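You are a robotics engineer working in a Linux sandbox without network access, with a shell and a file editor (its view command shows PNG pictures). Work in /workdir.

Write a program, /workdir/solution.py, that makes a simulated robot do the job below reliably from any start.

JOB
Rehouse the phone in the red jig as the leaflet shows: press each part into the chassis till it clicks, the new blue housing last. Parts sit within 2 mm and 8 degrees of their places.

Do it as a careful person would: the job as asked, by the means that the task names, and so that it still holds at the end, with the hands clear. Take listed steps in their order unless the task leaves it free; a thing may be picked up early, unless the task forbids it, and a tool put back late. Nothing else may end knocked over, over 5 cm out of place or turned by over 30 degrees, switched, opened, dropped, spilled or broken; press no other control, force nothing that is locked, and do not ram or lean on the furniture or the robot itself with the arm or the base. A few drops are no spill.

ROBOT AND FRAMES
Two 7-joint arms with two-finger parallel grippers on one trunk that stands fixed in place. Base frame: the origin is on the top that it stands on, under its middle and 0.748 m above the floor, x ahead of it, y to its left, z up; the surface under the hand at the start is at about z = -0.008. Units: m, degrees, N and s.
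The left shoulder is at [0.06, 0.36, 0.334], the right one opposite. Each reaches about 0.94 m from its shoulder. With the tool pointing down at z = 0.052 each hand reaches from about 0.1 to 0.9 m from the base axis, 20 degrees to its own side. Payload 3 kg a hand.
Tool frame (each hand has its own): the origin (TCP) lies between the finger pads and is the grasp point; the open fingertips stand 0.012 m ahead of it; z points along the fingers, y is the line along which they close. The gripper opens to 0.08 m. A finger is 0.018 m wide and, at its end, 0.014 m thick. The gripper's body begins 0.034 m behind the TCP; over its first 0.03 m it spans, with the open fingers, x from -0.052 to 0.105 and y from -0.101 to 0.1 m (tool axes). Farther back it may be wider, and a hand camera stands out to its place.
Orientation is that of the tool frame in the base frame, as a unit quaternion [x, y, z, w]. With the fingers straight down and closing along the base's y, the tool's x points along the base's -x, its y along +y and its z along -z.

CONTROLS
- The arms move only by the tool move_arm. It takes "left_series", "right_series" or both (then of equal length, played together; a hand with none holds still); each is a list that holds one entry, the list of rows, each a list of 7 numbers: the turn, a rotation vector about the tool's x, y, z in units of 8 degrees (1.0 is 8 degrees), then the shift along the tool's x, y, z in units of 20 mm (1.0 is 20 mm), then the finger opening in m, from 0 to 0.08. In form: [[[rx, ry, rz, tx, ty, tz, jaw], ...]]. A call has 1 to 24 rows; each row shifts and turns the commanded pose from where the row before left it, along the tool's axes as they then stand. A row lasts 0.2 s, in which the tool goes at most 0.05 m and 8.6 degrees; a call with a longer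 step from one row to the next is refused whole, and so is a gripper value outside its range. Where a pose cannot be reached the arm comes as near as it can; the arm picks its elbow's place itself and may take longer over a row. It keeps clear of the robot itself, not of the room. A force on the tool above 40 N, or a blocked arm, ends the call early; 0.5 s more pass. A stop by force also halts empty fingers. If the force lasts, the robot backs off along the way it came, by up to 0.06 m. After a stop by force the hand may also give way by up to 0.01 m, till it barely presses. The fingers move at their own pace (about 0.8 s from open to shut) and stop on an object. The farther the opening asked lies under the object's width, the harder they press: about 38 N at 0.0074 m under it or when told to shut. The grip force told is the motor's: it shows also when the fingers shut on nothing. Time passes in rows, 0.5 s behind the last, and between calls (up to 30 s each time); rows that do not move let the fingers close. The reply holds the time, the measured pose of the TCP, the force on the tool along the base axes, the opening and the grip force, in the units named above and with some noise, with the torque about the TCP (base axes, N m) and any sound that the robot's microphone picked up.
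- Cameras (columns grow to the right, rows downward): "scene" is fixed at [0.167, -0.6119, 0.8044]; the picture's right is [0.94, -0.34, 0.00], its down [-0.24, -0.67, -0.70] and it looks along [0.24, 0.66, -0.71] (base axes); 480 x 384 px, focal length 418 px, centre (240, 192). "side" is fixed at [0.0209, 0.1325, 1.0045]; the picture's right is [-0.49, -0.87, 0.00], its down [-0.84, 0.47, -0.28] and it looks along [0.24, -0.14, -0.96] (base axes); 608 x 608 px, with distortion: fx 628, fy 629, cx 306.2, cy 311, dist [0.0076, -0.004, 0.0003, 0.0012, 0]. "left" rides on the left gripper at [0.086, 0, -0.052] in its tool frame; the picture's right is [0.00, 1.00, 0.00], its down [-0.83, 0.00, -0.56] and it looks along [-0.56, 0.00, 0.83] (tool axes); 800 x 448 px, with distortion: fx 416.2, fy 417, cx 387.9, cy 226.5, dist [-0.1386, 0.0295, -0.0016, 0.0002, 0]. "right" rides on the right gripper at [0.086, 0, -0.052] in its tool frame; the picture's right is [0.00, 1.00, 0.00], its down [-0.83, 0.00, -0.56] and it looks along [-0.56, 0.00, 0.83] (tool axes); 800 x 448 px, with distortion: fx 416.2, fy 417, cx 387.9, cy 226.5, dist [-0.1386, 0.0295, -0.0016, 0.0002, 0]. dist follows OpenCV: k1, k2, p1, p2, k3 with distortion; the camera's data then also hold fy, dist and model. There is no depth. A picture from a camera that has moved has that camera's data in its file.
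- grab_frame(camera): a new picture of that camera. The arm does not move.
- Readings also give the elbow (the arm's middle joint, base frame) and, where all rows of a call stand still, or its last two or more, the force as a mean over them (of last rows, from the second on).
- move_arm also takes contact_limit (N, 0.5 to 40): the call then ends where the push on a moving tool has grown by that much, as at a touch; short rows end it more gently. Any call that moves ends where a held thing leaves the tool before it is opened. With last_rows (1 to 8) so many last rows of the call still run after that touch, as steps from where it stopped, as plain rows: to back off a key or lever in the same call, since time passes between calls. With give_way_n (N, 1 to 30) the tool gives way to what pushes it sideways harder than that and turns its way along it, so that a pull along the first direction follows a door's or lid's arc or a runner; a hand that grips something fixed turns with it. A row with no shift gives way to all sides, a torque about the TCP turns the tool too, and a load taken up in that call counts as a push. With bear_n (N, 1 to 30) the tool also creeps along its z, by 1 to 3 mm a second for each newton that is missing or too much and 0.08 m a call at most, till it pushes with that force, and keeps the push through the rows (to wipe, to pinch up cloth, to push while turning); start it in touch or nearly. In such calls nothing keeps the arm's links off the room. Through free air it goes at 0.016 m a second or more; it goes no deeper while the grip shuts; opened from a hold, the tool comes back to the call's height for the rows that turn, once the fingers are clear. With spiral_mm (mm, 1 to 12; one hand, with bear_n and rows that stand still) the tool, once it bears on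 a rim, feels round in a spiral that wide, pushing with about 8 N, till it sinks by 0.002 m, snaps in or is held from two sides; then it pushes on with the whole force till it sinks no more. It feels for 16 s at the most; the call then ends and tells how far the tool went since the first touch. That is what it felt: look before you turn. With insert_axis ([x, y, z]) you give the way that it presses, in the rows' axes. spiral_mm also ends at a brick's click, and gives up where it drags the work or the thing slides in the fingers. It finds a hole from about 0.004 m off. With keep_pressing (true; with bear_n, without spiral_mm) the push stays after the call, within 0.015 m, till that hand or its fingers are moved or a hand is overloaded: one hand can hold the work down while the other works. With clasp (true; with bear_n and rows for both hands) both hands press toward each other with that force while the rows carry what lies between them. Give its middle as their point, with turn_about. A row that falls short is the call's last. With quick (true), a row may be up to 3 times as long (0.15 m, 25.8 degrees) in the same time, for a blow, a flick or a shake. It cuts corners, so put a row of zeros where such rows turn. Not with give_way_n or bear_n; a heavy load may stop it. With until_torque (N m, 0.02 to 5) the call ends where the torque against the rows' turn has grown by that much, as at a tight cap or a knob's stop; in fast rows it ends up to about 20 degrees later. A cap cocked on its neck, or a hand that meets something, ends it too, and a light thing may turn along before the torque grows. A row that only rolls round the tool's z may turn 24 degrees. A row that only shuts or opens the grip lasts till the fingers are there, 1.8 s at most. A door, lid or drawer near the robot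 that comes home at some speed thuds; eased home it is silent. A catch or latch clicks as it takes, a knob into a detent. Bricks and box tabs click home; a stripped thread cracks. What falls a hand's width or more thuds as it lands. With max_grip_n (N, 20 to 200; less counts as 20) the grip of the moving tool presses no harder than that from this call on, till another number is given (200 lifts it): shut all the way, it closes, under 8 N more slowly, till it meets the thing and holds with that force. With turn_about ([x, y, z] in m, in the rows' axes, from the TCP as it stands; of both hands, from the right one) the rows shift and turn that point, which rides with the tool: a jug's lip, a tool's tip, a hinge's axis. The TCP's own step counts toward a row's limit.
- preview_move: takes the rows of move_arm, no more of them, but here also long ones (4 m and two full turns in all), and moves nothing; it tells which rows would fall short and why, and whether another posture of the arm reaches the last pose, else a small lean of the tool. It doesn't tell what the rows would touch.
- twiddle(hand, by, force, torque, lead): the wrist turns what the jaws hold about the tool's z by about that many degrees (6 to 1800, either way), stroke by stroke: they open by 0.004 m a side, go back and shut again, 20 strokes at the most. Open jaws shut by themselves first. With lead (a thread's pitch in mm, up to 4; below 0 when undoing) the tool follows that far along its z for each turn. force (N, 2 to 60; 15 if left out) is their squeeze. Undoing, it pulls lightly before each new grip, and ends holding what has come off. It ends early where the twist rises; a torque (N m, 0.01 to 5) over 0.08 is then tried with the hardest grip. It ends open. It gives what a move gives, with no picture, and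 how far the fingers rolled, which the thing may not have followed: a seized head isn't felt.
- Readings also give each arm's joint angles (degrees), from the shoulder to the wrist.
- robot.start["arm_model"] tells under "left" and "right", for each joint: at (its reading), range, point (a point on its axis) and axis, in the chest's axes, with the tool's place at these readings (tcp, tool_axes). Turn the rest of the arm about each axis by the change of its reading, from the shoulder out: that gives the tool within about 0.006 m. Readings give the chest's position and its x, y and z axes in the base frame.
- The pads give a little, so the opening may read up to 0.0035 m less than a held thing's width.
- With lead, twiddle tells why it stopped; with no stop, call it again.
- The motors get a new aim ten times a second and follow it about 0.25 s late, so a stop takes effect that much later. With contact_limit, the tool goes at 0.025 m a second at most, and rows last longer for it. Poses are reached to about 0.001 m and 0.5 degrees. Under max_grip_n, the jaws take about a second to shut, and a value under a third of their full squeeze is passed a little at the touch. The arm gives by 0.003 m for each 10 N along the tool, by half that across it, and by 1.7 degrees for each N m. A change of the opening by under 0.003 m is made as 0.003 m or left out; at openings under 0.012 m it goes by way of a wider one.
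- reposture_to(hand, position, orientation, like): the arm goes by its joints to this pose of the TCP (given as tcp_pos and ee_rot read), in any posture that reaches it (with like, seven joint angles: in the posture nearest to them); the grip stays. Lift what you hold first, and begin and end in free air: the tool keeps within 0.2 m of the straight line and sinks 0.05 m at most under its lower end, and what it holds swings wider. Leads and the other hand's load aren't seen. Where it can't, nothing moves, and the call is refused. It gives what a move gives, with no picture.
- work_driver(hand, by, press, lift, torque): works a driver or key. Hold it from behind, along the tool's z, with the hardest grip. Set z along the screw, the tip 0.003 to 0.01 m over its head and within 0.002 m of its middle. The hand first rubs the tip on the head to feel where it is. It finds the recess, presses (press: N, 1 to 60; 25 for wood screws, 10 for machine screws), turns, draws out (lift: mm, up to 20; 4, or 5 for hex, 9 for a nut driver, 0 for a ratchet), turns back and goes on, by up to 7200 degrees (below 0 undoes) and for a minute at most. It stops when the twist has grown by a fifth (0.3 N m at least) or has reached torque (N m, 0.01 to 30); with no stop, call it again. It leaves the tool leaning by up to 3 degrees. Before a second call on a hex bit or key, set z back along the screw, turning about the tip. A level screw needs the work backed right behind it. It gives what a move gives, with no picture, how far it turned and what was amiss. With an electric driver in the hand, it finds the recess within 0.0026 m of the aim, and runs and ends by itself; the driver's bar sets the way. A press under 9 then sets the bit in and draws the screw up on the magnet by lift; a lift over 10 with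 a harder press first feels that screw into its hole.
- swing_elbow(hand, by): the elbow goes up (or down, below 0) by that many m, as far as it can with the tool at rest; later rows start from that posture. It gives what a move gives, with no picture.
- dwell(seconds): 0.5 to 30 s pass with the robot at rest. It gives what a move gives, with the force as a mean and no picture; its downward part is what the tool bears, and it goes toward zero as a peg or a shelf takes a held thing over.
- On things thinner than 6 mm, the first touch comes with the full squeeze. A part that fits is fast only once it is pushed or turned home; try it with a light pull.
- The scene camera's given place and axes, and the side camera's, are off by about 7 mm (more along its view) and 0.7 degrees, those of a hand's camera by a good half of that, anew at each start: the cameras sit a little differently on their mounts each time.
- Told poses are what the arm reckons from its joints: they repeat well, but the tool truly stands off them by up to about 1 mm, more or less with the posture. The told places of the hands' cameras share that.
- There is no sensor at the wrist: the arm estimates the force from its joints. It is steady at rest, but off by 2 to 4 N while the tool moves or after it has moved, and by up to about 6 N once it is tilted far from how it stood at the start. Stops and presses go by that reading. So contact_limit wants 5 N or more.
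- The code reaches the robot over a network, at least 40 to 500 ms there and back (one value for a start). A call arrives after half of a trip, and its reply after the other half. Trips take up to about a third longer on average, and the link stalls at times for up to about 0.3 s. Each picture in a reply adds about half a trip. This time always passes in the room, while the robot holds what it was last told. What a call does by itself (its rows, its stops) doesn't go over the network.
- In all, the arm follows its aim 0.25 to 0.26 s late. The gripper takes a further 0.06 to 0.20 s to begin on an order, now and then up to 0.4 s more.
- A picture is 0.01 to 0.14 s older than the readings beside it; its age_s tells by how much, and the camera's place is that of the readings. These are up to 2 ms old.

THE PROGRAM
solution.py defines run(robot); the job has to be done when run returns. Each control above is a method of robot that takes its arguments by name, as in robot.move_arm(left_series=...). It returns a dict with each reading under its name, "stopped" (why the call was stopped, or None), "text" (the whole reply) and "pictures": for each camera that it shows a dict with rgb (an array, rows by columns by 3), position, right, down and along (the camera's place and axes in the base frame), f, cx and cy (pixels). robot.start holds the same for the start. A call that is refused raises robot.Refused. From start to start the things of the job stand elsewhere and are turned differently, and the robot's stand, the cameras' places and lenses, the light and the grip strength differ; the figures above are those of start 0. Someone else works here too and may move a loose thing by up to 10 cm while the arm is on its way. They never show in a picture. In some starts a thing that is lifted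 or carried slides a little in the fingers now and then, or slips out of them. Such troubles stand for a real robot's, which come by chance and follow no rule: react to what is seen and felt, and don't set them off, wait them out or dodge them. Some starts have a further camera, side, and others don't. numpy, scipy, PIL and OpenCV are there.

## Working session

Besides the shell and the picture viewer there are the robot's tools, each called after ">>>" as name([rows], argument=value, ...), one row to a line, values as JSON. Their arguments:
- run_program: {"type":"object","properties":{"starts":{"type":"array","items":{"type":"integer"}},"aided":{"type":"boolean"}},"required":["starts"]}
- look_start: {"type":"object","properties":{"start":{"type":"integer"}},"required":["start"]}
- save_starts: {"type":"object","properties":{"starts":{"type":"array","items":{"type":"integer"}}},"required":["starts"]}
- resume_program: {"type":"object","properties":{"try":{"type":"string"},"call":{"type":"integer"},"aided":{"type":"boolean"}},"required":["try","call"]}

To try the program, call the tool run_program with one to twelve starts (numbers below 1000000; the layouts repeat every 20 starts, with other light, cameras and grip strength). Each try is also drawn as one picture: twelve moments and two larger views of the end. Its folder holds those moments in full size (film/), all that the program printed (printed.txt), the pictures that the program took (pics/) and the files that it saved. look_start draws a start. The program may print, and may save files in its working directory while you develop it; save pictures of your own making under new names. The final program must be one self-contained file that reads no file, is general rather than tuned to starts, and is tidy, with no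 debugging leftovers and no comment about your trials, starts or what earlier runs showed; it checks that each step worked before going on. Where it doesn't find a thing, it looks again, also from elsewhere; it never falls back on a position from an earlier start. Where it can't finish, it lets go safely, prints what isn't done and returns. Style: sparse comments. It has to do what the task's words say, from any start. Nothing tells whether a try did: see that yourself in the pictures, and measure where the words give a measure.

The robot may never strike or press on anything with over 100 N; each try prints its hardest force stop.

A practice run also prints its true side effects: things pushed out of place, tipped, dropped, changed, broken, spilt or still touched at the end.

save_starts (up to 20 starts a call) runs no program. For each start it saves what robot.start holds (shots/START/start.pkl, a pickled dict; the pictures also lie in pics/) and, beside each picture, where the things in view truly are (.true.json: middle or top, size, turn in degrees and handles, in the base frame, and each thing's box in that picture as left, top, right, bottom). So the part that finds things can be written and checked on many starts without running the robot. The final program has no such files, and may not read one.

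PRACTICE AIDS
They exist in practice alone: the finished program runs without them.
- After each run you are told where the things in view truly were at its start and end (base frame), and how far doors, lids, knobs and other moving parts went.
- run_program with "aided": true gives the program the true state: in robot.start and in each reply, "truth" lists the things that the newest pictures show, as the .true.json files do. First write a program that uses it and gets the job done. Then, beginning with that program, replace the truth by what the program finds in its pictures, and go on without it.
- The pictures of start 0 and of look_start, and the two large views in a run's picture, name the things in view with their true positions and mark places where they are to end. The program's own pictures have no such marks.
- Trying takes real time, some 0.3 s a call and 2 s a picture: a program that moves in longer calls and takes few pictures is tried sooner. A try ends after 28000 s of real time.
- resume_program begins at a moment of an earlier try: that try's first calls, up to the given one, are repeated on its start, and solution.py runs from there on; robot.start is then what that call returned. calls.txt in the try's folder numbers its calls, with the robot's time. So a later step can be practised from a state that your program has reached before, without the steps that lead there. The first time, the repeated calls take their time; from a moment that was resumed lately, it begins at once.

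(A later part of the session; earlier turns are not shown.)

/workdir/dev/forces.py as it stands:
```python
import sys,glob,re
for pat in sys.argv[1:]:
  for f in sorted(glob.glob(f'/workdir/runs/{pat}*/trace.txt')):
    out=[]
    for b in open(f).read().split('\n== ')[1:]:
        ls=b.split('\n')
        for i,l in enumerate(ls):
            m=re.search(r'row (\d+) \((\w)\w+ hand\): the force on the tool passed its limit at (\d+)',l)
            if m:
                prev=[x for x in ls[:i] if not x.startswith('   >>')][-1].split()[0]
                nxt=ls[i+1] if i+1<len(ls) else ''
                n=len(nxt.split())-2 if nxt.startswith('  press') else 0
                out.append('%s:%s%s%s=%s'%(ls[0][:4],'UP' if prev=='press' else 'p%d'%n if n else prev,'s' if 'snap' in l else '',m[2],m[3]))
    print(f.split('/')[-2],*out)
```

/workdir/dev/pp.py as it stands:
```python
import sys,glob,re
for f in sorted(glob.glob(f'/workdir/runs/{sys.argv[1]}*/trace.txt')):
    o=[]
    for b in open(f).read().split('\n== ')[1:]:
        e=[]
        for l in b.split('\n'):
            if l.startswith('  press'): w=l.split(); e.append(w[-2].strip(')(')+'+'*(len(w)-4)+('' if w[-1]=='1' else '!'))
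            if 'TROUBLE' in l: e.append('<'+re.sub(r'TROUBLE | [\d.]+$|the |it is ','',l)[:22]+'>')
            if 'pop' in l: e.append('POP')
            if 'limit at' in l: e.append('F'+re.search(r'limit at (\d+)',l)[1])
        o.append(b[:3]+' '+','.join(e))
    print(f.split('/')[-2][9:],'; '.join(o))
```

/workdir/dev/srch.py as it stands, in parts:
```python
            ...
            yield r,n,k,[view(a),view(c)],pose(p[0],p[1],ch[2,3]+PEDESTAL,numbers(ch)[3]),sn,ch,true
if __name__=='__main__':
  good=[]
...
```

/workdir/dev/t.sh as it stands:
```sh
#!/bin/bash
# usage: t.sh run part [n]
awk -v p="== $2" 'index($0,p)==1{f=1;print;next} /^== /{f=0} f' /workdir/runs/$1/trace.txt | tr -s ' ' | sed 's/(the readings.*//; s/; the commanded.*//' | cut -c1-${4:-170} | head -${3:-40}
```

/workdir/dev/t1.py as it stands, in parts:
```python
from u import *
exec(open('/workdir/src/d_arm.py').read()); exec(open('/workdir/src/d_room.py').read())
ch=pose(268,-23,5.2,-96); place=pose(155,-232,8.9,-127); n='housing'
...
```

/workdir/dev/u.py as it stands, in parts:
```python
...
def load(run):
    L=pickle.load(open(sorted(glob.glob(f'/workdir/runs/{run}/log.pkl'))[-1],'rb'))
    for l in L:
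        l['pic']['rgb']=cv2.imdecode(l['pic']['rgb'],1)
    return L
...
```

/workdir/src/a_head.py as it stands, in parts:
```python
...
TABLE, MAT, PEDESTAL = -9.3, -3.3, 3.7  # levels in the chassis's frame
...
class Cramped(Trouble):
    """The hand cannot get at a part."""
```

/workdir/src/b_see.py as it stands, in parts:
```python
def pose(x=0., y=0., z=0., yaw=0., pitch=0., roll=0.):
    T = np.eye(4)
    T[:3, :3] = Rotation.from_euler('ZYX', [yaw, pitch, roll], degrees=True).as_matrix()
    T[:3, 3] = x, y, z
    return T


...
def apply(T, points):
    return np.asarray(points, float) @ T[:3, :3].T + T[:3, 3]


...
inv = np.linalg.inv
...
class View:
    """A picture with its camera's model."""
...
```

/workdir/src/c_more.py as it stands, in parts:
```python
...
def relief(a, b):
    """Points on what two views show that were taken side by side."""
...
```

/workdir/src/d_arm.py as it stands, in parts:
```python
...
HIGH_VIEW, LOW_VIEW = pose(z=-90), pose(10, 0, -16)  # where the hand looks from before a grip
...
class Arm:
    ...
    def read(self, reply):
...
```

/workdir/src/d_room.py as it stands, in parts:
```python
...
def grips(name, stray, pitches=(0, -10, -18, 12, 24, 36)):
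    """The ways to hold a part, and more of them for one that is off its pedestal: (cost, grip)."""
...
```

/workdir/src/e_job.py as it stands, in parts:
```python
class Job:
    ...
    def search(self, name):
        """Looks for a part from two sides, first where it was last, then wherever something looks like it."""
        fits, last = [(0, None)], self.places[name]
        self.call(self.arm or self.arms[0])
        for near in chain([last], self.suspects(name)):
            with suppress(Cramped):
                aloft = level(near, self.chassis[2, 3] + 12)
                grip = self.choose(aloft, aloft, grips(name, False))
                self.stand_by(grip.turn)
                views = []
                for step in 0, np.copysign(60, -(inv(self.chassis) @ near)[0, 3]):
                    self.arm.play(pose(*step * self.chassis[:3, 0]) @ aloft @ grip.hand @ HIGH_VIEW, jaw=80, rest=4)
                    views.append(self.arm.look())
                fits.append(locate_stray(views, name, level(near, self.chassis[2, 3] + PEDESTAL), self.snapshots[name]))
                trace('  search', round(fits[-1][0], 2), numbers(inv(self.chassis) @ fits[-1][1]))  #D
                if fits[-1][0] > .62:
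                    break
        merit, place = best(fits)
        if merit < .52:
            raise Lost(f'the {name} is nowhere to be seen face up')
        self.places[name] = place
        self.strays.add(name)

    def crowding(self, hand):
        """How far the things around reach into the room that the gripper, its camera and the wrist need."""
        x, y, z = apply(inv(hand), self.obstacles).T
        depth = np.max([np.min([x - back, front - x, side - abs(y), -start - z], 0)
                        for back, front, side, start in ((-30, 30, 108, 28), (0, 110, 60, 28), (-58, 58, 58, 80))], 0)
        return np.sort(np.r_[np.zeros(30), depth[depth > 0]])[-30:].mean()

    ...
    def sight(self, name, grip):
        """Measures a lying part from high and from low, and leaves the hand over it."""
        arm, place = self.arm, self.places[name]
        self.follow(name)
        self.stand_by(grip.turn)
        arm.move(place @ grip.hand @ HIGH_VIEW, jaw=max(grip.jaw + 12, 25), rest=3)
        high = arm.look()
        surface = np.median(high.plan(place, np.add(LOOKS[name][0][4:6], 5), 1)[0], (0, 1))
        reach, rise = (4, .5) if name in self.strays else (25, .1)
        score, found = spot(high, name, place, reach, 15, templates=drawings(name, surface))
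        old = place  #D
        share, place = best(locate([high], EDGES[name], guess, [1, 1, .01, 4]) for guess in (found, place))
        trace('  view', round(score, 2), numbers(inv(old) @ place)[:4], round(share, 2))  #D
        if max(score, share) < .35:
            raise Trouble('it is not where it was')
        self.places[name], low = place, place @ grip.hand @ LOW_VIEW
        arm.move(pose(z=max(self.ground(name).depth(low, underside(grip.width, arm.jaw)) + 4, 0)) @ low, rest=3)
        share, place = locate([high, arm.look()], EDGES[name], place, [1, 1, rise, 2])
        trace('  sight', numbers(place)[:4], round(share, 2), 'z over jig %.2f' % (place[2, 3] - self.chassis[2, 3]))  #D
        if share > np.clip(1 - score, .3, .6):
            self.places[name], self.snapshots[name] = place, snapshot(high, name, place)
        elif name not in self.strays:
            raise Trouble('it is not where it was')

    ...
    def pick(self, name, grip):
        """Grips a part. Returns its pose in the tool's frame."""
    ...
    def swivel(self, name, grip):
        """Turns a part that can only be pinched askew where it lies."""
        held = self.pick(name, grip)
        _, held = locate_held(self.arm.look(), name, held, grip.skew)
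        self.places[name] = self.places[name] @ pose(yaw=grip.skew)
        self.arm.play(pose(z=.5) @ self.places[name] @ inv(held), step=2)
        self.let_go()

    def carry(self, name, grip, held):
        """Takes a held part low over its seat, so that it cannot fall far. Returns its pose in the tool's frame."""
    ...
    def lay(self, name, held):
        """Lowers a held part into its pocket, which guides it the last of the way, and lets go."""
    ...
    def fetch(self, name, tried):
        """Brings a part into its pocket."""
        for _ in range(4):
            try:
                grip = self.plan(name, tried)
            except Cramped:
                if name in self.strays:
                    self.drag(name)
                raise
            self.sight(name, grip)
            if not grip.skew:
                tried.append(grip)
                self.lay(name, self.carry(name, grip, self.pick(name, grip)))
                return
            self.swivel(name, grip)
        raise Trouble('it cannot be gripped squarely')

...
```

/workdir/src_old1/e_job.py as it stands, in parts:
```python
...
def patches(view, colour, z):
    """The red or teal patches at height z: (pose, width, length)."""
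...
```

>>> run_program(starts=[200,203,204,205,207,209,210,211,212,213])

```text
start 200: the program ran to its end; ended at 652 s after 469 calls; force stops 1, the hardest at 40 N; side effects: none; picture: runs/057_start200/film.png
truly, at the start (base frame, m): blue logic board middle [0.3, -0.16, 0.015], turned -104.0 degrees; green socket board middle [0.242, 0.191, 0.015], turned -85.0 degrees; square camera middle [0.351, 0.222, 0.016], turned -87.0 degrees; gold earpiece middle [0.353, 0.172, 0.015], turned -89.0 degrees; white headphone jack middle [0.356, 0.122, 0.015], turned -84.0 degrees; round vibration motor middle [0.296, 0.219, 0.015], turned -86.0 degrees; long loudspeaker middle [0.299, 0.169, 0.015], turned -88.0 degrees; orange link strip middle [0.273, 0.113, 0.015], turned -90.0 degrees; black board shield middle [0.241, -0.149, 0.015], turned -99.0 degrees; small phone battery middle [0.174, -0.136, 0.015], turned -101.0 degrees; new blue housing middle [0.216, -0.24, 0.017], turned -103.0 degrees; phone leaflet middle [0.529, 0.156, 0.132], turned -80.0 degrees; blue charging board middle [0.339, 0.316, 0.042], turned -84.0 degrees; white sleeve middle [0.357, 0.455, 0.03], turned -84.0 degrees
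truly, at the end (base frame, m): blue logic board middle [0.317, 0.005, 0.014], turned -84.0 degrees; green socket board middle [0.234, -0.004, 0.014], turned -84.0 degrees; square camera middle [0.335, 0.024, 0.016], turned -83.0 degrees; gold earpiece middle [0.337, 0.007, 0.014], turned -84.0 degrees; white headphone jack middle [0.339, -0.01, 0.015], turned -84.0 degrees; round vibration motor middle [0.244, 0.018, 0.014], turned -83.0 degrees; long loudspeaker middle [0.246, -0.003, 0.015], turned -84.0 degrees; orange link strip middle [0.273, -0.021, 0.014], turned -85.0 degrees; black board shield middle [0.317, 0.005, 0.016], turned -84.0 degrees; small phone battery middle [0.277, 0.006, 0.015], turned -84.0 degrees; new blue housing middle [0.286, 0.002, 0.016], turned -84.0 degrees; white sleeve middle [0.357, 0.455, 0.03], turned -84.0 degrees; blue charging board middle [0.338, 0.321, 0.042], turned -84.0 degrees; power bank leaflet middle [0.508, 0.641, 0.132], turned -84.0 degrees; black top panel middle [0.267, 0.446, 0.004], turned -84.0 degrees; silver torch lens middle [0.281, 0.312, 0.017], turned -84.0 degrees
The phone is rehoused.

start 203: the program ran to its end; ended at 491 s after 431 calls; force stops 1, the hardest at 40 N; side effects: none; picture: runs/057_start203/film.png
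truly, at the start (base frame, m): blue logic board middle [0.311, -0.123, 0.008], turned -63.0 degrees; green socket board middle [0.18, 0.178, 0.008], turned -96.0 degrees; square camera middle [0.292, 0.187, 0.01], turned -98.0 degrees; gold earpiece middle [0.285, 0.138, 0.009], turned -100.0 degrees; white headphone jack middle [0.278, 0.088, 0.009], turned -95.0 degrees; round vibration motor middle [0.238, 0.195, 0.008], turned -97.0 degrees; long loudspeaker middle [0.231, 0.146, 0.009], turned -99.0 degrees; orange link strip middle [0.195, 0.096, 0.008], turned -101.0 degrees; black board shield middle [0.259, -0.152, 0.009], turned -58.0 degrees; small phone battery middle [0.199, -0.186, 0.009], turned -60.0 degrees; new blue housing middle [0.299, -0.238, 0.011], turned -62.0 degrees; phone leaflet middle [0.561, -0.005, 0.126], turned -81.0 degrees; blue charging board middle [0.356, 0.302, 0.036], turned -89.0 degrees; silver torch lens middle [0.298, 0.302, 0.011], turned -89.0 degrees; white sleeve middle [0.386, 0.438, 0.023], turned -89.0 degrees; peg holder middle [0.288, 0.302, 0.001], turned -89.0 degrees
truly, at the end (base frame, m): blue logic board middle [0.309, -0.007, 0.008], turned -89.0 degrees; square camera middle [0.329, 0.01, 0.009], turned -89.0 degrees; gold earpiece middle [0.33, -0.007, 0.008], turned -89.0 degrees; white headphone jack middle [0.33, -0.024, 0.008], turned -89.0 degrees; round vibration motor middle [0.238, 0.012, 0.008], turned -90.0 degrees; long loudspeaker middle [0.239, -0.009, 0.008], turned -88.0 degrees; orange link strip middle [0.264, -0.029, 0.008], turned -89.0 degrees; black board shield middle [0.309, -0.007, 0.009], turned -89.0 degrees; small phone battery middle [0.27, -0.002, 0.009], turned -89.0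 degrees; new blue housing middle [0.279, -0.008, 0.01], turned -89.0 degrees; white sleeve middle [0.386, 0.438, 0.023], turned -89.0 degrees; blue charging board middle [0.356, 0.302, 0.036], turned -89.0 degrees; power bank leaflet middle [0.551, 0.612, 0.126], turned -89.0 degrees; black top panel middle [0.296, 0.436, -0.002], turned -89.0 degrees; silver torch lens middle [0.298, 0.302, 0.011], turned -89.0 degrees; power bank base middle [0.292, 0.607, 0.02], turned -89.0 degrees
The phone is rehoused.

start 204: the program ran to its end; ended at 606 s after 516 calls; force stops 0; side effects: none; picture: runs/057_start204/film.png
truly, at the start (base frame, m): blue logic board middle [0.212, -0.148, 0.006], turned -101.0 degrees; green socket board middle [0.065, 0.215, 0.006], turned -101.0 degrees; square camera middle [0.178, 0.215, 0.007], turned -103.0 degrees; gold earpiece middle [0.167, 0.166, 0.006], turned -105.0 degrees; white headphone jack middle [0.156, 0.117, 0.006], turned -100.0 degrees; round vibration motor middle [0.124, 0.227, 0.006], turned -102.0 degrees; long loudspeaker middle [0.113, 0.178, 0.006], turned -104.0 degrees; orange link strip middle [0.074, 0.132, 0.006], turned -106.0 degrees; black board shield middle [0.153, -0.14, 0.006], turned -96.0 degrees; small phone battery middle [0.084, -0.13, 0.006], turned -98.0 degrees; new blue housing middle [0.132, -0.232, 0.008], turned -100.0 degrees; blue charging board middle [0.317, 0.323, 0.033], turned -92.0 degrees; phone leaflet middle [0.509, -0.019, 0.123], turned -86.0 degrees; white sleeve middle [0.355, 0.457, 0.021], turned -92.0 degrees; silver torch lens middle [0.26, 0.327, 0.008], turned -92.0 degrees; peg holder middle [0.25, 0.327, -0.001], turned -92.0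 degrees
truly, at the end (base frame, m): blue logic board middle [0.252, 0.017, 0.005], turned -92.0 degrees; green socket board middle [0.169, 0.02, 0.005], turned -92.0 degrees; square camera middle [0.274, 0.033, 0.007], turned -93.0 degrees; gold earpiece middle [0.273, 0.016, 0.005], turned -93.0 degrees; white headphone jack middle [0.272, -0.001, 0.006], turned -92.0 degrees; round vibration motor middle [0.183, 0.041, 0.005], turned -91.0 degrees; long loudspeaker middle [0.182, 0.02, 0.006], turned -92.0 degrees; orange link strip middle [0.206, -0.002, 0.005], turned -92.0 degrees; black board shield middle [0.252, 0.017, 0.007], turned -92.0 degrees; small phone battery middle [0.213, 0.024, 0.006], turned -92.0 degrees; new blue housing middle [0.222, 0.018, 0.007], turned -92.0 degrees; blue charging board middle [0.317, 0.323, 0.033], turned -92.0 degrees; white sleeve middle [0.355, 0.457, 0.021], turned -92.0 degrees; power bank leaflet middle [0.53, 0.622, 0.123], turned -92.0 degrees; black top panel middle [0.265, 0.461, -0.005], turned -92.0 degrees; silver torch lens middle [0.26, 0.327, 0.008], turned -92.0 degrees
The phone is rehoused.

start 205: the program ran to its end; ended at 595 s after 489 calls; force stops 0; side effects: none; picture: runs/057_start205/film.png
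truly, at the start (base frame, m): blue logic board middle [0.357, -0.108, 0.012], turned -97.0 degrees; green socket board middle [0.188, 0.199, 0.013], turned -96.0 degrees; square camera middle [0.3, 0.208, 0.014], turned -98.0 degrees; gold earpiece middle [0.293, 0.158, 0.013], turned -100.0 degrees; white headphone jack middle [0.286, 0.109, 0.013], turned -95.0 degrees; round vibration motor middle [0.246, 0.216, 0.012], turned -97.0 degrees; long loudspeaker middle [0.239, 0.166, 0.013], turned -99.0 degrees; orange link strip middle [0.203, 0.117, 0.012], turned -101.0 degrees; black board shield middle [0.297, -0.103, 0.013], turned -92.0 degrees; small phone battery middle [0.228, -0.099, 0.013], turned -94.0 degrees; new blue housing middle [0.282, -0.197, 0.015], turned -96.0 degrees; blue charging board middle [0.378, 0.32, 0.04], turned -94.0 degrees; silver torch lens middle [0.32, 0.326, 0.015], turned -94.0 degrees; white sleeve middle [0.421, 0.452, 0.027], turned -94.0 degrees; peg holder middle [0.31, 0.326, 0.005], turned -94.0 degrees; blue port bung middle [0.279, 0.306, 0.015], turned -94.0 degrees
truly, at the end (base frame, m): blue logic board middle [0.301, 0.017, 0.012], turned -94.0 degrees; green socket board middle [0.218, 0.023, 0.012], turned -94.0 degrees; square camera middle [0.323, 0.032, 0.014], turned -94.0 degrees; gold earpiece middle [0.322, 0.015, 0.012], turned -94.0 degrees; white headphone jack middle [0.32, -0.002, 0.013], turned -94.0 degrees; long loudspeaker middle [0.231, 0.022, 0.012], turned -95.0 degrees; orange link strip middle [0.254, -0.001, 0.012], turned -95.0 degrees; black board shield middle [0.301, 0.017, 0.013], turned -95.0 degrees; small phone battery middle [0.262, 0.025, 0.013], turned -94.0 degrees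; new blue housing middle [0.271, 0.019, 0.014], turned -95.0 degrees; white sleeve middle [0.421, 0.452, 0.027], turned -94.0 degrees; blue charging board middle [0.378, 0.32, 0.04], turned -94.0 degrees; black top panel middle [0.331, 0.459, 0.002], turned -94.0 degrees; silver torch lens middle [0.32, 0.326, 0.015], turned -94.0 degrees; blue port bung middle [0.282, 0.352, 0.015], turned -94.0 degrees; orange cell spacer middle [0.245, 0.466, 0.004], turned -94.0 degrees
The phone is rehoused.

start 207: the program ran to its end; ended at 609 s after 531 calls; force stops 1, the hardest at 40 N; side effects: none; picture: runs/057_start207/film.png
truly, at the start (base frame, m): blue logic board middle [0.335, -0.144, 0.011], turned -120.0 degrees; green socket board middle [0.251, 0.257, 0.012], turned -97.0 degrees; square camera middle [0.363, 0.265, 0.013], turned -99.0 degrees; gold earpiece middle [0.356, 0.216, 0.012], turned -101.0 degrees; white headphone jack middle [0.348, 0.167, 0.012], turned -96.0 degrees; round vibration motor middle [0.309, 0.274, 0.011], turned -98.0 degrees; long loudspeaker middle [0.301, 0.224, 0.012], turned -100.0 degrees; orange link strip middle [0.266, 0.175, 0.011], turned -102.0 degrees; black board shield middle [0.281, -0.117, 0.012], turned -115.0 degrees; small phone battery middle [0.219, -0.086, 0.012], turned -117.0 degrees; new blue housing middle [0.232, -0.197, 0.014], turned -119.0 degrees; blue charging board middle [0.418, 0.356, 0.039], turned -96.0 degrees; phone leaflet middle [0.571, 0.067, 0.129], turned -93.0 degrees; white sleeve middle [0.465, 0.487, 0.026], turned -96.0 degrees; silver torch lens middle [0.36, 0.364, 0.014], turned -96.0 degrees; peg holder middle [0.35, 0.365, 0.004], turned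 -96.0 degrees
truly, at the end (base frame, m): blue logic board middle [0.331, 0.055, 0.011], turned -96.0 degrees; green socket board middle [0.248, 0.065, 0.011], turned -96.0 degrees; square camera middle [0.353, 0.07, 0.013], turned -94.0 degrees; gold earpiece middle [0.351, 0.053, 0.011], turned -96.0 degrees; white headphone jack middle [0.349, 0.036, 0.012], turned -97.0 degrees; round vibration motor middle [0.263, 0.084, 0.011], turned -95.0 degrees; long loudspeaker middle [0.261, 0.063, 0.011], turned -96.0 degrees; orange link strip middle [0.283, 0.04, 0.011], turned -96.0 degrees; black board shield middle [0.331, 0.055, 0.012], turned -96.0 degrees; small phone battery middle [0.292, 0.066, 0.012], turned -96.0 degrees; new blue housing middle [0.301, 0.059, 0.013], turned -96.0 degrees; white sleeve middle [0.465, 0.487, 0.026], turned -96.0 degrees; blue charging board middle [0.418, 0.356, 0.039], turned -96.0 degrees; black top panel middle [0.375, 0.497, 0.001], turned -96.0 degrees; blue port bung middle [0.323, 0.391, 0.014], turned -96.0 degrees; orange cell spacer middle [0.29, 0.506, 0.003], turned -96.0 degrees
The phone is rehoused.

start 209: the program ran to its end; ended at 576 s after 455 calls; force stops 0; side effects: none; picture: runs/057_start209/film.png
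truly, at the start (base frame, m): blue logic board middle [0.312, -0.115, 0.006], turned -114.0 degrees; green socket board middle [0.235, 0.222, 0.006], turned -74.0 degrees; square camera middle [0.335, 0.274, 0.008], turned -76.0 degrees; gold earpiece middle [0.347, 0.225, 0.006], turned -78.0 degrees; white headphone jack middle [0.36, 0.177, 0.007], turned -73.0 degrees; round vibration motor middle [0.282, 0.26, 0.006], turned -75.0 degrees; long loudspeaker middle [0.294, 0.212, 0.007], turned -77.0 degrees; orange link strip middle [0.281, 0.152, 0.006], turned -79.0 degrees; black board shield middle [0.256, -0.094, 0.006], turned -109.0 degrees; small phone battery middle [0.191, -0.07, 0.007], turned -111.0 degrees; new blue housing middle [0.215, -0.179, 0.008], turned -113.0 degrees; phone leaflet middle [0.557, -0.022, 0.124], turned -79.0 degrees; blue charging board middle [0.341, 0.361, 0.033], turned -87.0 degrees; silver torch lens middle [0.283, 0.359, 0.009], turned -87.0 degrees; small parts mat middle [0.294, 0.212, -0.002], turned -76.0 degrees; white sleeve middle [0.365, 0.498, 0.021], turned -87.0 degrees
truly, at the end (base frame, m): blue logic board middle [0.306, 0.051, 0.006], turned -87.0 degrees; green socket board middle [0.223, 0.046, 0.006], turned -87.0 degrees; square camera middle [0.325, 0.069, 0.007], turned -87.0 degrees; gold earpiece middle [0.326, 0.052, 0.006], turned -86.0 degrees; white headphone jack middle [0.327, 0.035, 0.006], turned -87.0 degrees; long loudspeaker middle [0.236, 0.046, 0.006], turned -86.0 degrees; orange link strip middle [0.262, 0.027, 0.006], turned -87.0 degrees; black board shield middle [0.306, 0.051, 0.007], turned -87.0 degrees; small phone battery middle [0.266, 0.054, 0.006], turned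 -86.0 degrees; new blue housing middle [0.275, 0.049, 0.008], turned -87.0 degrees; white sleeve middle [0.365, 0.498, 0.021], turned -87.0 degrees; blue charging board middle [0.341, 0.361, 0.033], turned -87.0 degrees; black top panel middle [0.275, 0.493, -0.004], turned -87.0 degrees; power bank leaflet middle [0.524, 0.679, 0.124], turned -87.0 degrees; silver torch lens middle [0.283, 0.359, 0.009], turned -87.0 degrees; blue port bung middle [0.242, 0.38, 0.009], turned -87.0 degrees
The phone is rehoused.

start 210: the program ran to its end; ended at 556 s after 476 calls; force stops 2, the hardest at 40 N; side effects: none; picture: runs/057_start210/film.png
truly, at the start (base frame, m): blue logic board middle [0.328, -0.146, 0.007], turned -66.0 degrees; green socket board middle [0.27, 0.142, 0.007], turned -89.0 degrees; gold earpiece middle [0.379, 0.114, 0.008], turned -93.0 degrees; white headphone jack middle [0.378, 0.064, 0.008], turned -88.0 degrees; round vibration motor middle [0.325, 0.165, 0.007], turned -90.0 degrees; long loudspeaker middle [0.324, 0.115, 0.008], turned -92.0 degrees; orange link strip middle [0.295, 0.062, 0.007], turned -94.0 degrees; black board shield middle [0.274, -0.173, 0.008], turned -61.0 degrees; small phone battery middle [0.213, -0.204, 0.008], turned -63.0 degrees; new blue housing middle [0.309, -0.261, 0.01], turned -65.0 degrees; phone leaflet middle [0.567, 0.064, 0.125], turned -89.0 degrees; large parts mat middle [0.289, -0.22, 0.003], turned -63.0 degrees; blue charging board middle [0.361, 0.284, 0.035], turned -85.0 degrees; small parts mat middle [0.324, 0.115, -0.001], turned -91.0 degrees; stripped phone chassis middle [0.306, -0.031, 0.005], turned -85.0 degrees; silver torch lens middle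 [0.303, 0.28, 0.01], turned -85.0 degrees
truly, at the end (base frame, m): blue logic board middle [0.336, -0.028, 0.007], turned -85.0 degrees; green socket board middle [0.253, -0.035, 0.007], turned -85.0 degrees; square camera middle [0.355, -0.009, 0.008], turned -85.0 degrees; gold earpiece middle [0.356, -0.026, 0.007], turned -85.0 degrees; white headphone jack middle [0.358, -0.043, 0.007], turned -85.0 degrees; round vibration motor middle [0.264, -0.013, 0.007], turned -84.0 degrees; long loudspeaker middle [0.266, -0.034, 0.007], turned -85.0 degrees; orange link strip middle [0.293, -0.053, 0.007], turned -85.0 degrees; black board shield middle [0.336, -0.028, 0.008], turned -85.0 degrees; small phone battery middle [0.296, -0.026, 0.008], turned -85.0 degrees; new blue housing middle [0.306, -0.03, 0.009], turned -85.0 degrees; white sleeve middle [0.381, 0.422, 0.022], turned -85.0 degrees; power bank leaflet middle [0.534, 0.607, 0.125], turned -85.0 degrees; blue charging board middle [0.361, 0.284, 0.035], turned -85.0 degrees; silver torch lens middle [0.303, 0.28, 0.01], turned -85.0 degrees; blue port bung middle [0.261, 0.299, 0.01], turned -85.0 degrees
The phone is rehoused.

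start 211: the program ran to its end; ended at 526 s after 438 calls; force stops 1, the hardest at 40 N; side effects: none; picture: runs/057_start211/film.png
truly, at the start (base frame, m): blue logic board middle [0.301, -0.125, 0.007], turned -87.0 degrees; green socket board middle [0.259, 0.15, 0.007], turned -77.0 degrees; square camera middle [0.362, 0.195, 0.008], turned -79.0 degrees; gold earpiece middle [0.372, 0.145, 0.007], turned -81.0 degrees; white headphone jack middle [0.381, 0.096, 0.007], turned -76.0 degrees; long loudspeaker middle [0.318, 0.135, 0.007], turned -80.0 degrees; orange link strip middle [0.3, 0.077, 0.007], turned -82.0 degrees; black board shield middle [0.242, -0.132, 0.007], turned -82.0 degrees; small phone battery middle [0.173, -0.139, 0.007], turned -84.0 degrees; new blue housing middle [0.244, -0.226, 0.009], turned -86.0 degrees; phone leaflet middle [0.567, -0.123, 0.124], turned -80.0 degrees; blue charging board middle [0.354, 0.296, 0.034], turned -85.0 degrees; white sleeve middle [0.373, 0.434, 0.022], turned -85.0 degrees
truly, at the end (base frame, m): blue logic board middle [0.329, -0.016, 0.006], turned -85.0 degrees; green socket board middle [0.246, -0.023, 0.006], turned -85.0 degrees; square camera middle [0.348, 0.003, 0.008], turned -85.0 degrees; gold earpiece middle [0.349, -0.014, 0.006], turned -85.0 degrees; white headphone jack middle [0.351, -0.031, 0.007], turned -85.0 degrees; long loudspeaker middle [0.259, -0.023, 0.007], turned -85.0 degrees; orange link strip middle [0.286, -0.041, 0.006], turned -85.0 degrees; black board shield middle [0.329, -0.016, 0.008], turned -85.0 degrees; small phone battery middle [0.289, -0.014, 0.007], turned -85.0 degrees; new blue housing middle [0.299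, -0.019, 0.008], turned -85.0 degrees; white sleeve middle [0.373, 0.434, 0.022], turned -85.0 degrees; power bank leaflet middle [0.526, 0.619, 0.124], turned -85.0 degrees; blue charging board middle [0.354, 0.296, 0.034], turned -85.0 degrees; black top panel middle [0.283, 0.425, -0.004], turned -85.0 degrees; power bank base middle [0.268, 0.596, 0.019], turned -85.0 degrees; silver torch lens middle [0.296, 0.292, 0.009], turned -85.0 degrees
The phone is rehoused.

start 212: the program ran to its end; ended at 557 s after 434 calls; force stops 2, the hardest at 40 N; side effects: none; picture: runs/057_start212/film.png
truly, at the start (base frame, m): blue logic board middle [0.33, -0.162, 0.009], turned -95.0 degrees; green socket board middle [0.188, 0.153, 0.009], turned -79.0 degrees; square camera middle [0.293, 0.195, 0.01], turned -81.0 degrees; gold earpiece middle [0.301, 0.146, 0.009], turned -83.0 degrees; white headphone jack middle [0.309, 0.096, 0.01], turned -78.0 degrees; round vibration motor middle [0.239, 0.186, 0.009], turned -80.0 degrees; long loudspeaker middle [0.247, 0.137, 0.009], turned -82.0 degrees; orange link strip middle [0.227, 0.079, 0.009], turned -84.0 degrees; black board shield middle [0.27, -0.16, 0.009], turned -90.0 degrees; small phone battery middle [0.201, -0.158, 0.01], turned -92.0 degrees; new blue housing middle [0.259, -0.253, 0.011], turned -94.0 degrees; phone leaflet middle [0.504, -0.016, 0.127], turned -86.0 degrees; blue charging board middle [0.348, 0.297, 0.036], turned -86.0 degrees; large parts mat middle [0.261, -0.207, 0.004], turned -92.0 degrees; white sleeve middle [0.371, 0.435, 0.024], turned -86.0 degrees; silver torch lens middle [0.29, 0.295, 0.012], turned -86.0 degrees
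truly, at the end (base frame, m): blue logic board middle [0.315, -0.013, 0.008], turned -86.0 degrees; green socket board middle [0.232, -0.019, 0.009], turned -86.0 degrees; square camera middle [0.334, 0.005, 0.01], turned -89.0 degrees; gold earpiece middle [0.335, -0.012, 0.009], turned -86.0 degrees; white headphone jack middle [0.337, -0.029, 0.009], turned -86.0 degrees; round vibration motor middle [0.243, 0.003, 0.009], turned -84.0 degrees; long loudspeaker middle [0.245, -0.018, 0.009], turned -86.0 degrees; orange link strip middle [0.271, -0.037, 0.008], turned -86.0 degrees; black board shield middle [0.315, -0.013, 0.01], turned -86.0 degrees; small phone battery middle [0.275, -0.01, 0.009], turned -86.0 degrees; new blue housing middle [0.285, -0.015, 0.011], turned -86.0 degrees; white sleeve middle [0.371, 0.435, 0.024], turned -86.0 degrees; blue charging board middle [0.348, 0.297, 0.036], turned -86.0 degrees; power bank leaflet middle [0.528, 0.617, 0.127], turned -86.0 degrees; black top panel middle [0.281, 0.429, -0.002], turned -86.0 degrees; silver torch lens middle [0.29, 0.295, 0.012], turned -86.0 degrees
The phone is rehoused.

start 213: the program ran to its end; ended at 699 s after 463 calls; force stops 1, the hardest at 40 N; side effects: none; picture: runs/057_start213/film.png
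truly, at the start (base frame, m): blue logic board middle [0.259, -0.123, 0.014], turned -93.0 degrees; green socket board middle [0.136, 0.206, 0.014], turned -77.0 degrees; square camera middle [0.24, 0.252, 0.015], turned -79.0 degrees; gold earpiece middle [0.249, 0.203, 0.014], turned -81.0 degrees; white headphone jack middle [0.259, 0.154, 0.014], turned -76.0 degrees; round vibration motor middle [0.186, 0.241, 0.014], turned -78.0 degrees; long loudspeaker middle [0.195, 0.192, 0.014], turned -80.0 degrees; orange link strip middle [0.178, 0.134, 0.014], turned -82.0 degrees; black board shield middle [0.199, -0.123, 0.014], turned -88.0 degrees; small phone battery middle [0.13, -0.123, 0.015], turned -90.0 degrees; new blue housing middle [0.191, -0.217, 0.016], turned -92.0 degrees; blue charging board middle [0.371, 0.345, 0.041], turned -92.0 degrees; white sleeve middle [0.406, 0.48, 0.029], turned -92.0 degrees; silver torch lens middle [0.313, 0.349, 0.017], turned -92.0 degrees; peg holder middle [0.303, 0.349, 0.007], turned -92.0 degrees; blue port bung middle [0.272, 0.327, 0.017], turned -92.0 degrees
truly, at the end (base frame, m): blue logic board middle [0.309, 0.039, 0.013], turned -92.0 degrees; green socket board middle [0.226, 0.041, 0.013], turned -91.0 degrees; square camera middle [0.33, 0.055, 0.015], turned -91.0 degrees; gold earpiece middle [0.33, 0.038, 0.014], turned -92.0 degrees; white headphone jack middle [0.329, 0.021, 0.014], turned -91.0 degrees; round vibration motor middle [0.239, 0.062, 0.013], turned -90.0 degrees; long loudspeaker middle [0.239, 0.041, 0.014], turned -92.0 degrees; orange link strip middle [0.263, 0.019, 0.013], turned -92.0 degrees; black board shield middle [0.309, 0.039, 0.015], turned -92.0 degrees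; small phone battery middle [0.27, 0.046, 0.014], turned -92.0 degrees; new blue housing middle [0.279, 0.04, 0.016], turned -92.0 degrees; white sleeve middle [0.406, 0.48, 0.029], turned -92.0 degrees; blue charging board middle [0.371, 0.345, 0.041], turned -92.0 degrees; black top panel middle [0.316, 0.482, 0.003], turned -92.0 degrees; silver torch lens middle [0.313, 0.349, 0.017], turned -92.0 degrees; blue port bung middle [0.273, 0.373, 0.017], turned -92.0 degrees
The phone is rehoused.
```

```bash
cd /workdir && ls v | grep -i leaf; ls runs | tail -3; R=$(ls runs | tail -1 | cut -c1-3); python3 dev/pp.py $R; python3 dev/forces.py $R
```

```text
057_start211
057_start212
057_start213
200 soc 6; log F40,8+; ear 4; jac 8; cam 8; mot 4; lou 4; lin 4; bat 4; shi 8; hou 8+
203 soc 6; log 8; ear 4; jac 6; cam 4; mot F40,4; lou 4; lin 6; bat 6; shi 8+; hou 8
204 soc 4; log 6; ear 4; jac 8; cam 6; mot 4; lou 4; lin 4; bat 4; shi 8; hou 8
205 soc 4; log 8; ear 4; jac 9.5+++!,8+; cam 4; mot 4; lou 4; lin 8; bat 6; shi <left arm was stopped>,6; hou 8
207 soc 4; log 9.5+++; ear 6; jac 9.5+++; cam F40,8; mot 6; lou 6; lin 4; bat <left arm was stopped>,4; shi 8; hou <left arm was stopped>,8
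209 soc 6; log 8+; ear 6; jac 4; cam 8; mot 4; lou 4; lin 6; bat 4; shi 6; hou 8
210 soc 4; log <right arm was stopped>,9.5+++; ear 6; jac F40,9.5+++; cam 4; mot 4; lou 6; lin 6; bat 4; shi 8+; hou F40,8+
211 soc 4; log F40,8+; ear 6; jac 6; cam 4; mot 4; lou 4; lin 6; bat 6; shi 8; hou 8
212 soc 4; log F40,8+; ear 6; jac 8+; cam 6; mot 4; lou F40,4; lin 4; bat 6; shi 6; hou 8+
213 soc 4; log 8; ear 6; jac 8+; cam 6; mot F40,6; lou 4; lin 6; bat 4; shi 8; hou 8
057_start200 logi:settlesl=40
057_start203 moto:p2sr=40
057_start204
057_start205
057_start207 came:settler=40
057_start209
057_start210 jack:settler=40 hous:p3sl=40
057_start211 logi:settlesr=40
057_start212 logi:p3sr=40 loud:p2sr=40
057_start213 moto:p2sr=40
```

```bash
cd /workdir && grep -h choose runs/057_*/trace.txt | awk '{for(i=1;i<=NF;i++) if($i=="crowd" && ($(i+1)>0.5||$(i+2)>0.5)) print}' | tr -s ' ' | cut -c1-100; echo; grep -E '==|choose' runs/057_start200/trace.txt | tr -s ' '| cut -c1-100; dev/t.sh 057_start200 logic 30 140 | tail -9;  dev/t.sh 057_start207 camera 30 140 | tail -7; grep -h -B1 TROUBLE runs/057_*/trace.txt | cut -c1-170
```

```text
 choose right 90 pitch -18 [-6.7 -1.7 4. ] 16.3 crowd 0.0 11.0 after 22 ['r0/24/-3=hlgeB:33']
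 choose right 0 pitch 12 [-0. -6.8 3. ] 4.4 crowd 2.8 0.0 after 3 ['r0/-10/5=hlgeB:50']

== socket board 35.3
 choose right 0 pitch 0 [ 0. -1.7 1.8] 0.5 crowd 0.0 0.0 after 0 []
== logic board 111.5
 choose left 0 pitch 0 [-6. 0. 2.3] 0.8 crowd 0.0 0.0 after 0 []
== earpiece 184.4
 choose left 0 pitch 0 [0. 0. 1.6] 0.0 crowd 0.0 0.0 after 0 []
== jack 225.9
 choose left 0 pitch 0 [0. 0. 2.5] 0.0 crowd 0.0 0.0 after 0 []
== camera 274.2
 choose right -15 pitch 0 [0. 0. 5.3] 2.6 crowd 0.5 0.0 after 0 []
== motor 344.7
 choose right 0 pitch 0 [0. 0. 1.6] 0.0 crowd 0.0 0.0 after 0 []
== loudspeaker 385.0
 choose right 0 pitch 0 [0. 0. 2.2] 0.0 crowd 0.0 0.0 after 0 []
== link strip 426.1
 choose right 0 pitch 0 [0. 0. 1.5] 0.1 crowd 0.0 0.0 after 0 []
== battery 470.8
 choose left 0 pitch 0 [0. 0. 3.] 0.7 crowd 0.0 0.0 after 0 []
== shield 532.0
 choose left 0 pitch 0 [0. 0. 2.2] 0.2 crowd 0.0 0.0 after 0 []
== housing 578.4
 choose left 0 pitch 0 [0. 0. 3.] 0.2 crowd 0.0 0.0 after 0 []
 inspect [ 0.25 0.25 0. -0.02] 0.9
 settle 0 [ 0. -0.31 -0.35 0.15 -0. -0.18]
 settle 0 [ 0.7 -0.45 -0.6 0.15 -0.01 -0.29]
 settle 1 [0.22 0.12 0.36 0.01 0.02 0.27]
 settle 1 [ 0.06 0.24 -0.23 0.15 -0.01 -0.29]
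 >> 180.9 ['heard: snap', 'stopped in row 4 (left hand): the force on the tool passed its limit at 40 N 
 late (array([ 0.17, 0.11, -0.16]), array([-0.26, 1.32, 1.76])) [-0.7 -0.1 -2.1]
 RESYNC (array([ 0.06, 0.11, -0.15]), array([-0.26, 1.32, 1.76])) [-0.7 -0.2 -2.1]
 press (3, 8, 8) 1
 inspect [-0.1 -0.03 0. 4.37] 0.85
 settle 1 [-0.36 -0.66 -0.05 -0.16 0.17 -0.58]
 settle 1 [ 0.09 -0.14 0.32 -0.16 -0.08 -0.14]
 >> 271.9 ['stopped in row 3 (right hand): the force on the tool passed its limit at 40 N 
 settle 0 [-0.07 -0.33 -0.25 -0.16 -0.09 -0.02]
 >> 276.2 ['heard: snap'] [-0.9 -0.2 0.4]
 press (2, 8) 1
   >> 483.7 ['stopped in row 8 (left hand): the held thing left the tool; the commanded pose is now the measured one'] [ 0.9 -2.2 -0.1]
TROUBLE the left arm was stopped 483.7
--
   >> 425.9 ['stopped in row 8 (left hand): the held thing left the tool; the commanded pose is now the measured one'] [-1.6 -1.9 -1.1]
TROUBLE the left arm was stopped 425.9
--
   >> 551.1 ['stopped in row 13 (left hand): the held thing left the tool; the commanded pose is now the measured one'] [-0.5  0.  -1.5]
TROUBLE the left arm was stopped 551.1
--
   >> 100.9 ['stopped in row 8 (right hand): the held thing left the tool; the commanded pose is now the measured one'] [ 1.3 -0.8  1.7]
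TROUBLE the right arm was stopped 100.9
```

View /workdir/runs/057_start200/film.png

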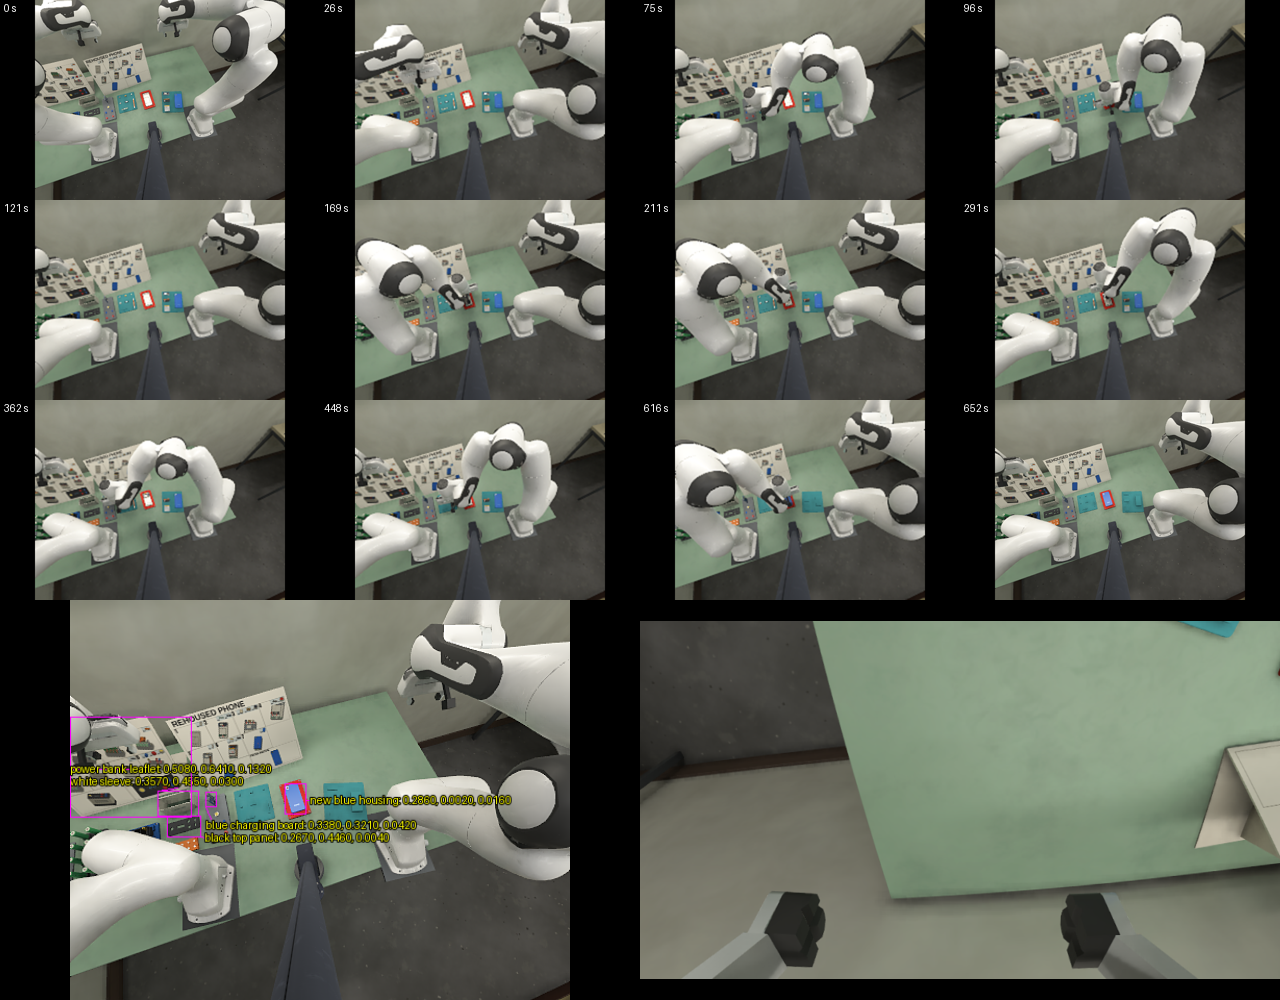

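```bash
cd /workdir && cat dev/u.py | head -30; cat > dev/crowd.py <<'E'
from u import *
exec(open('/workdir/src/d_arm.py').read()); exec(open('/workdir/src/d_room.py').read()); exec(open('/workdir/src/e_job.py').read())
def obst(run):
    L=[l for l in load(run) if l['tag']=='survey']; ch=L[0]['chassis']; z=ch[2,3]; O=[]
    for i in 0,2:
        views=[View(l['pic'],l['mount'],l['hand'],l['gap']) for l in L[i:i+2]]
        p=relief(*views)
        for mat,w,l in patches(views[1],'teal',z+MAT):
            if w>100: p=p[np.any(abs(apply(inv(mat),p)[:,:2])>(w/2,l/2),1)]
        O.append(p[(p[:,2]>z+35)&(p[:,2]<z+180)])
    return np.vstack(O),ch
if __name__=='__main__':
    O,ch=obst('057_start200'); j=Job.__new__(Job); j.obstacles=O
    B=pose(339,316,42,-84); q=apply(inv(B),O); q=q[(abs(q[:,:2])<(25,50)).all(1)]
    print(len(q)); print(np.percentile(q,[0,2,10,50,90,98,100],axis=0).round(1))
    P=pose(351,222,ch[2,3]+3.7,-87)
    for c,g in grips('camera',False,(0,)):
        if abs(g.turn)<=90: print(g.turn,round(c,1),round(j.crowding(P@g.hand),1),end=' | ')
E
python3 dev/crowd.py; grep -h -A12 'blue charging board' shots/0/pics/*scene.true.json | tr -d '\n ' | cut -c1-400
```

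```text
import sys,pickle,glob,time
exec(''.join(open(f).read() for f in sorted(glob.glob('/workdir/src/[a-c]_*.py'))))
np.set_printoptions(precision=2,suppress=True,linewidth=190)
KEY={'blue logic board':'logic board','green socket board':'socket board','square camera':'camera','gold earpiece':'earpiece','white headphone jack':'jack','round vibration motor':'motor','long loudspeaker':'loudspeaker','orange link strip':'link strip','black board shield':'shield','small phone battery':'battery','new blue housing':'housing'}
def save(n,im): cv2.imwrite(n,cv2.cvtColor(np.ascontiguousarray(np.clip(im,0,255)).astype(np.uint8),cv2.COLOR_RGB2BGR))
def grid(ims,n):
    h=max(i.shape[0] for i in ims); w=max(i.shape[1] for i in ims)
    ims=[np.pad(i,((0,h-i.shape[0]),(0,w-i.shape[1]),(0,0))) for i in ims]; ims+=[ims[0]*0]*(-len(ims)%n)
    return np.vstack([np.hstack(ims[i:i+n]) for i in range(0,len(ims),n)])
def overlay(v,items,centre=None,w=800,h=448,k=2):
    c=np.array([399.5,223.5]) if centre is None else np.round(centre)+.5
    im=cv2.resize(cv2.getRectSubPix(v.image.astype(np.uint8),(w,h),tuple(map(float,c))),None,fx=k,fy=k,interpolation=cv2.INTER_CUBIC)
    for E,T,*hid in items:
        P,uv,n,tr=v.edges(E,T,1.5,*hid); u=v.pixels(apply(T,P)); ok=(abs(((u-uv)*n).sum(1))<.9)&(tr>.3)
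        for q,o in zip(u,ok):
            q=((q-c+[w/2,h/2])*k-.5)*16
            cv2.circle(im,(int(q[0]),int(q[1])),14,(0,255,0) if o else (255,0,255),-1,cv2.LINE_AA,4)
    return im[::-1,::-1]
def load(run):
    L=pickle.load(open(sorted(glob.glob(f'/workdir/runs/{run}/log.pkl'))[-1],'rb'))
    for l in L:
        l['pic']['rgb']=cv2.imdecode(l['pic']['rgb'],1)
    return L
def view(l): return View(l['pic'],l['mount'],l['hand'],l['gap'])
575
[[ -2.8 -20.    2.1]
 [ -2.5 -17.8   3.7]
 [ -1.2 -13.9   7.9]
 [  2.6  -2.2  38.4]
 [  5.6  11.6  41.1]
 [ 10.1  18.3  43.1]
 [ 12.6  19.7  43.6]]
-90 1.5 22.9 | -75 2.2 22.9 | -60 2.0 23.6 | -45 1.8 12.8 | -30 1.5 0.0 | -15 1.2 9.9 | 0 0.0 18.3 | 15 1.2 19.9 | 30 1.5 4.9 | 45 1.8 0.0 | 60 2.0 0.0 | 75 2.2 6.2 | 90 1.5 6.8 | {"time_s":0.0,"things":[{"name":"bluelogicboard","centre":[0.3,-0.16,0.007],"size":[0.051,0.027,0.004],"yaw":-104.0,"tilt":0,"foot_top_z":[0.005,0.009],"box":[217,281,232,303]},{"name":"greensocketboard","centre":[0.242,0.191,0.007],"size":[0.051,0.011,0.004],"yaw":-85.0,"tilt":0,"foot_top_z":[0.005,0.009],"box":[157,183,166,196]},{"name":"squarecamera","centre":[0.351,0.222,0.008],"size":[0.01,0.
```

```bash
cd /workdir && python3 - <<'E'
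p='/workdir/src/e_job.py'; s=open(p).read()
def sub(a,b):
    global s
    assert s.count(a)==1,a
    s=s.replace(a,b)
sub("""        self.places[name], low = place, place @ grip.hand @ LOW_VIEW
""","""        expected = self.crowding(self.places[name] @ grip.hand)
        self.places[name], low = place, place @ grip.hand @ LOW_VIEW
        if self.crowding(place @ grip.hand) > expected + 2:
            raise Cramped('there is less room than it seemed')
""")
sub("""            self.sight(name, grip)
            if not grip.skew:
                tried.append(grip)
                self.lay(name, self.carry(name, grip, self.pick(name, grip)))
                return
            self.swivel(name, grip)
""","""            with suppress(Cramped):
                self.sight(name, grip)
                if not grip.skew:
                    tried.append(grip)
                    self.lay(name, self.carry(name, grip, self.pick(name, grip)))
                    return
                self.swivel(name, grip)
""")
sub("""        for _ in range(4):
            try:
                grip = self.plan""","""        for _ in range(5):
            try:
                grip = self.plan""")
open(p,'w').write(s)
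E
grep -l 'crowd 0.0 11.0' runs/057_*/trace.txt; grep -h -B3 'crowd 0.0 11.0' runs/057_*/trace.txt | cut -c1-150; grep -h -E 'spot camera' runs/057_*/trace.txt | tr -s ' ' | tr '\n' ' '; grep -H choose runs/03[4-7]_*/trace.txt runs/050_*/trace.txt| awk '{for(i=1;i<=NF;i++) if($i=="crowd" && ($(i+1)>0.5||$(i+2)>0.5)) print}' | tr -s ' ' | cut -c6-110
```

```text
runs/057_start204/trace.txt
  spot earpiece [ 166.39  165.85    4.08 -102.93]
  spot socket board [ 64.58 215.09   4.08 -97.93]
== socket board 31.8
  choose right 90 pitch -18 [-6.7 -1.7  4. ] 16.3 crowd 0.0 11.0 after 22 ['r0/24/-3=hlgeB:33']
 spot camera [349.98 221.55 12.77 -96.82]  spot camera [292. 188.55 6.48 -98.28]  spot camera [ 177.97 214.72 4.08 -102.93]  spot camera [298.93 207.1 10.83 -97.97]  spot camera [362.53 265.37 9.83 -98.47]  spot camera [333.5 274.21 4.01 -85.38]  spot camera [379.72 166.47 5.33 -90.94]  spot camera [361.53 195.69 4.61 -79.38]  spot camera [293.23 194.75 7.07 -80.87]  spot camera [238.56 250.78 11.81 -78.96] 034_start84/trace.txt: choose right 90 pitch -18 y -2 14.8 crowd 0.0 9.5 after 22 ['r0/24/-3=hlgeB:30']
034_start84/trace.txt: choose right 0 pitch 12 y -4 4.6 crowd 2.9 0.0 after 3 ['r0/-10/5=hlgeB:53']
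036_start52/trace.txt: choose left -90 pitch -18 [ 3.2 -1.7 4. ] 22.3 crowd 16.4 0.0 after 1 ['r-90/-18/-
036_start52/trace.txt: choose right 0 pitch -18 [0. 6.7 4.4] 8.5 crowd 3.1 3.1 after 0 []
036_start52/trace.txt: choose right 0 pitch -18 [0. 6.7 4.4] 4.1 crowd 0.9 0.9 after 0 []
036_start52/trace.txt: choose right -90 pitch -18 [6.7 0. 4.4] 42.4 crowd 19.3 19.3 after 0 []
036_start52/trace.txt: choose right -90 pitch -18 [6.7 0. 4.4] 33.3 crowd 14.7 14.7 after 0 []
036_start52/trace.txt: choose left -180 pitch 24 [-0. 6.4 5. ] 43.2 crowd 18.3 18.3 after 2 ['r-180/24/2=
036_start52/trace.txt: choose left -180 pitch -18 [ 0. -6.7 4.4] 34.0 crowd 14.1 14.1 after 1 ['r-180/-18
036_start52/trace.txt: choose right 90 pitch 36 [2.2 0. 7.3] 21.4 crowd 6.2 0.0 after 0 []
036_start52/trace.txt: choose right 0 pitch -18 [0. 6.7 4.4] 30.8 crowd 13.6 13.6 after 0 []
036_start52/trace.txt: choose left -90 pitch 24 [-9.9 0. 5. ] 11.7 crowd 5.7 0.0 after 0 []
036_start52/trace.txt: choose left -180 pitch 12 [-0. 6.8 3.7] 11.5 crowd 1.1 1.1 after 7 ['l0/12/-4=hlge
036_start57/trace.txt: choose right 180 pitch 24 [0. 2.9 4.4] 18.6 crowd 9.5 0.0 after 1 ['r-180/24/-2=th
036_start57/trace.txt: choose right 90 pitch 12 [ 6.8 -0. 3.1] 19.8 crowd 7.7 7.7 after 0 []
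037_start104/trace.txt: choose right 90 pitch -18 [-6.7 -1.7 4. ] 17.9 crowd 0.0 12.6 after 22 ['r0/24/-3
037_start104/trace.txt: choose right 0 pitch 12 [-0. -6.8 3. ] 4.6 crowd 3.0 0.0 after 3 ['r0/-10/5=hlgeB
037_start61/trace.txt: choose right 0 pitch 0 [ 0. -1.7 1.8] 1.6 crowd 0.9 0.0 after 0 []
050_start124/trace.txt: choose right 90 pitch -18 [-6.7 -1.7 4. ] 18.6 crowd 0.0 13.3 after 23 ['r0/24/-3
```

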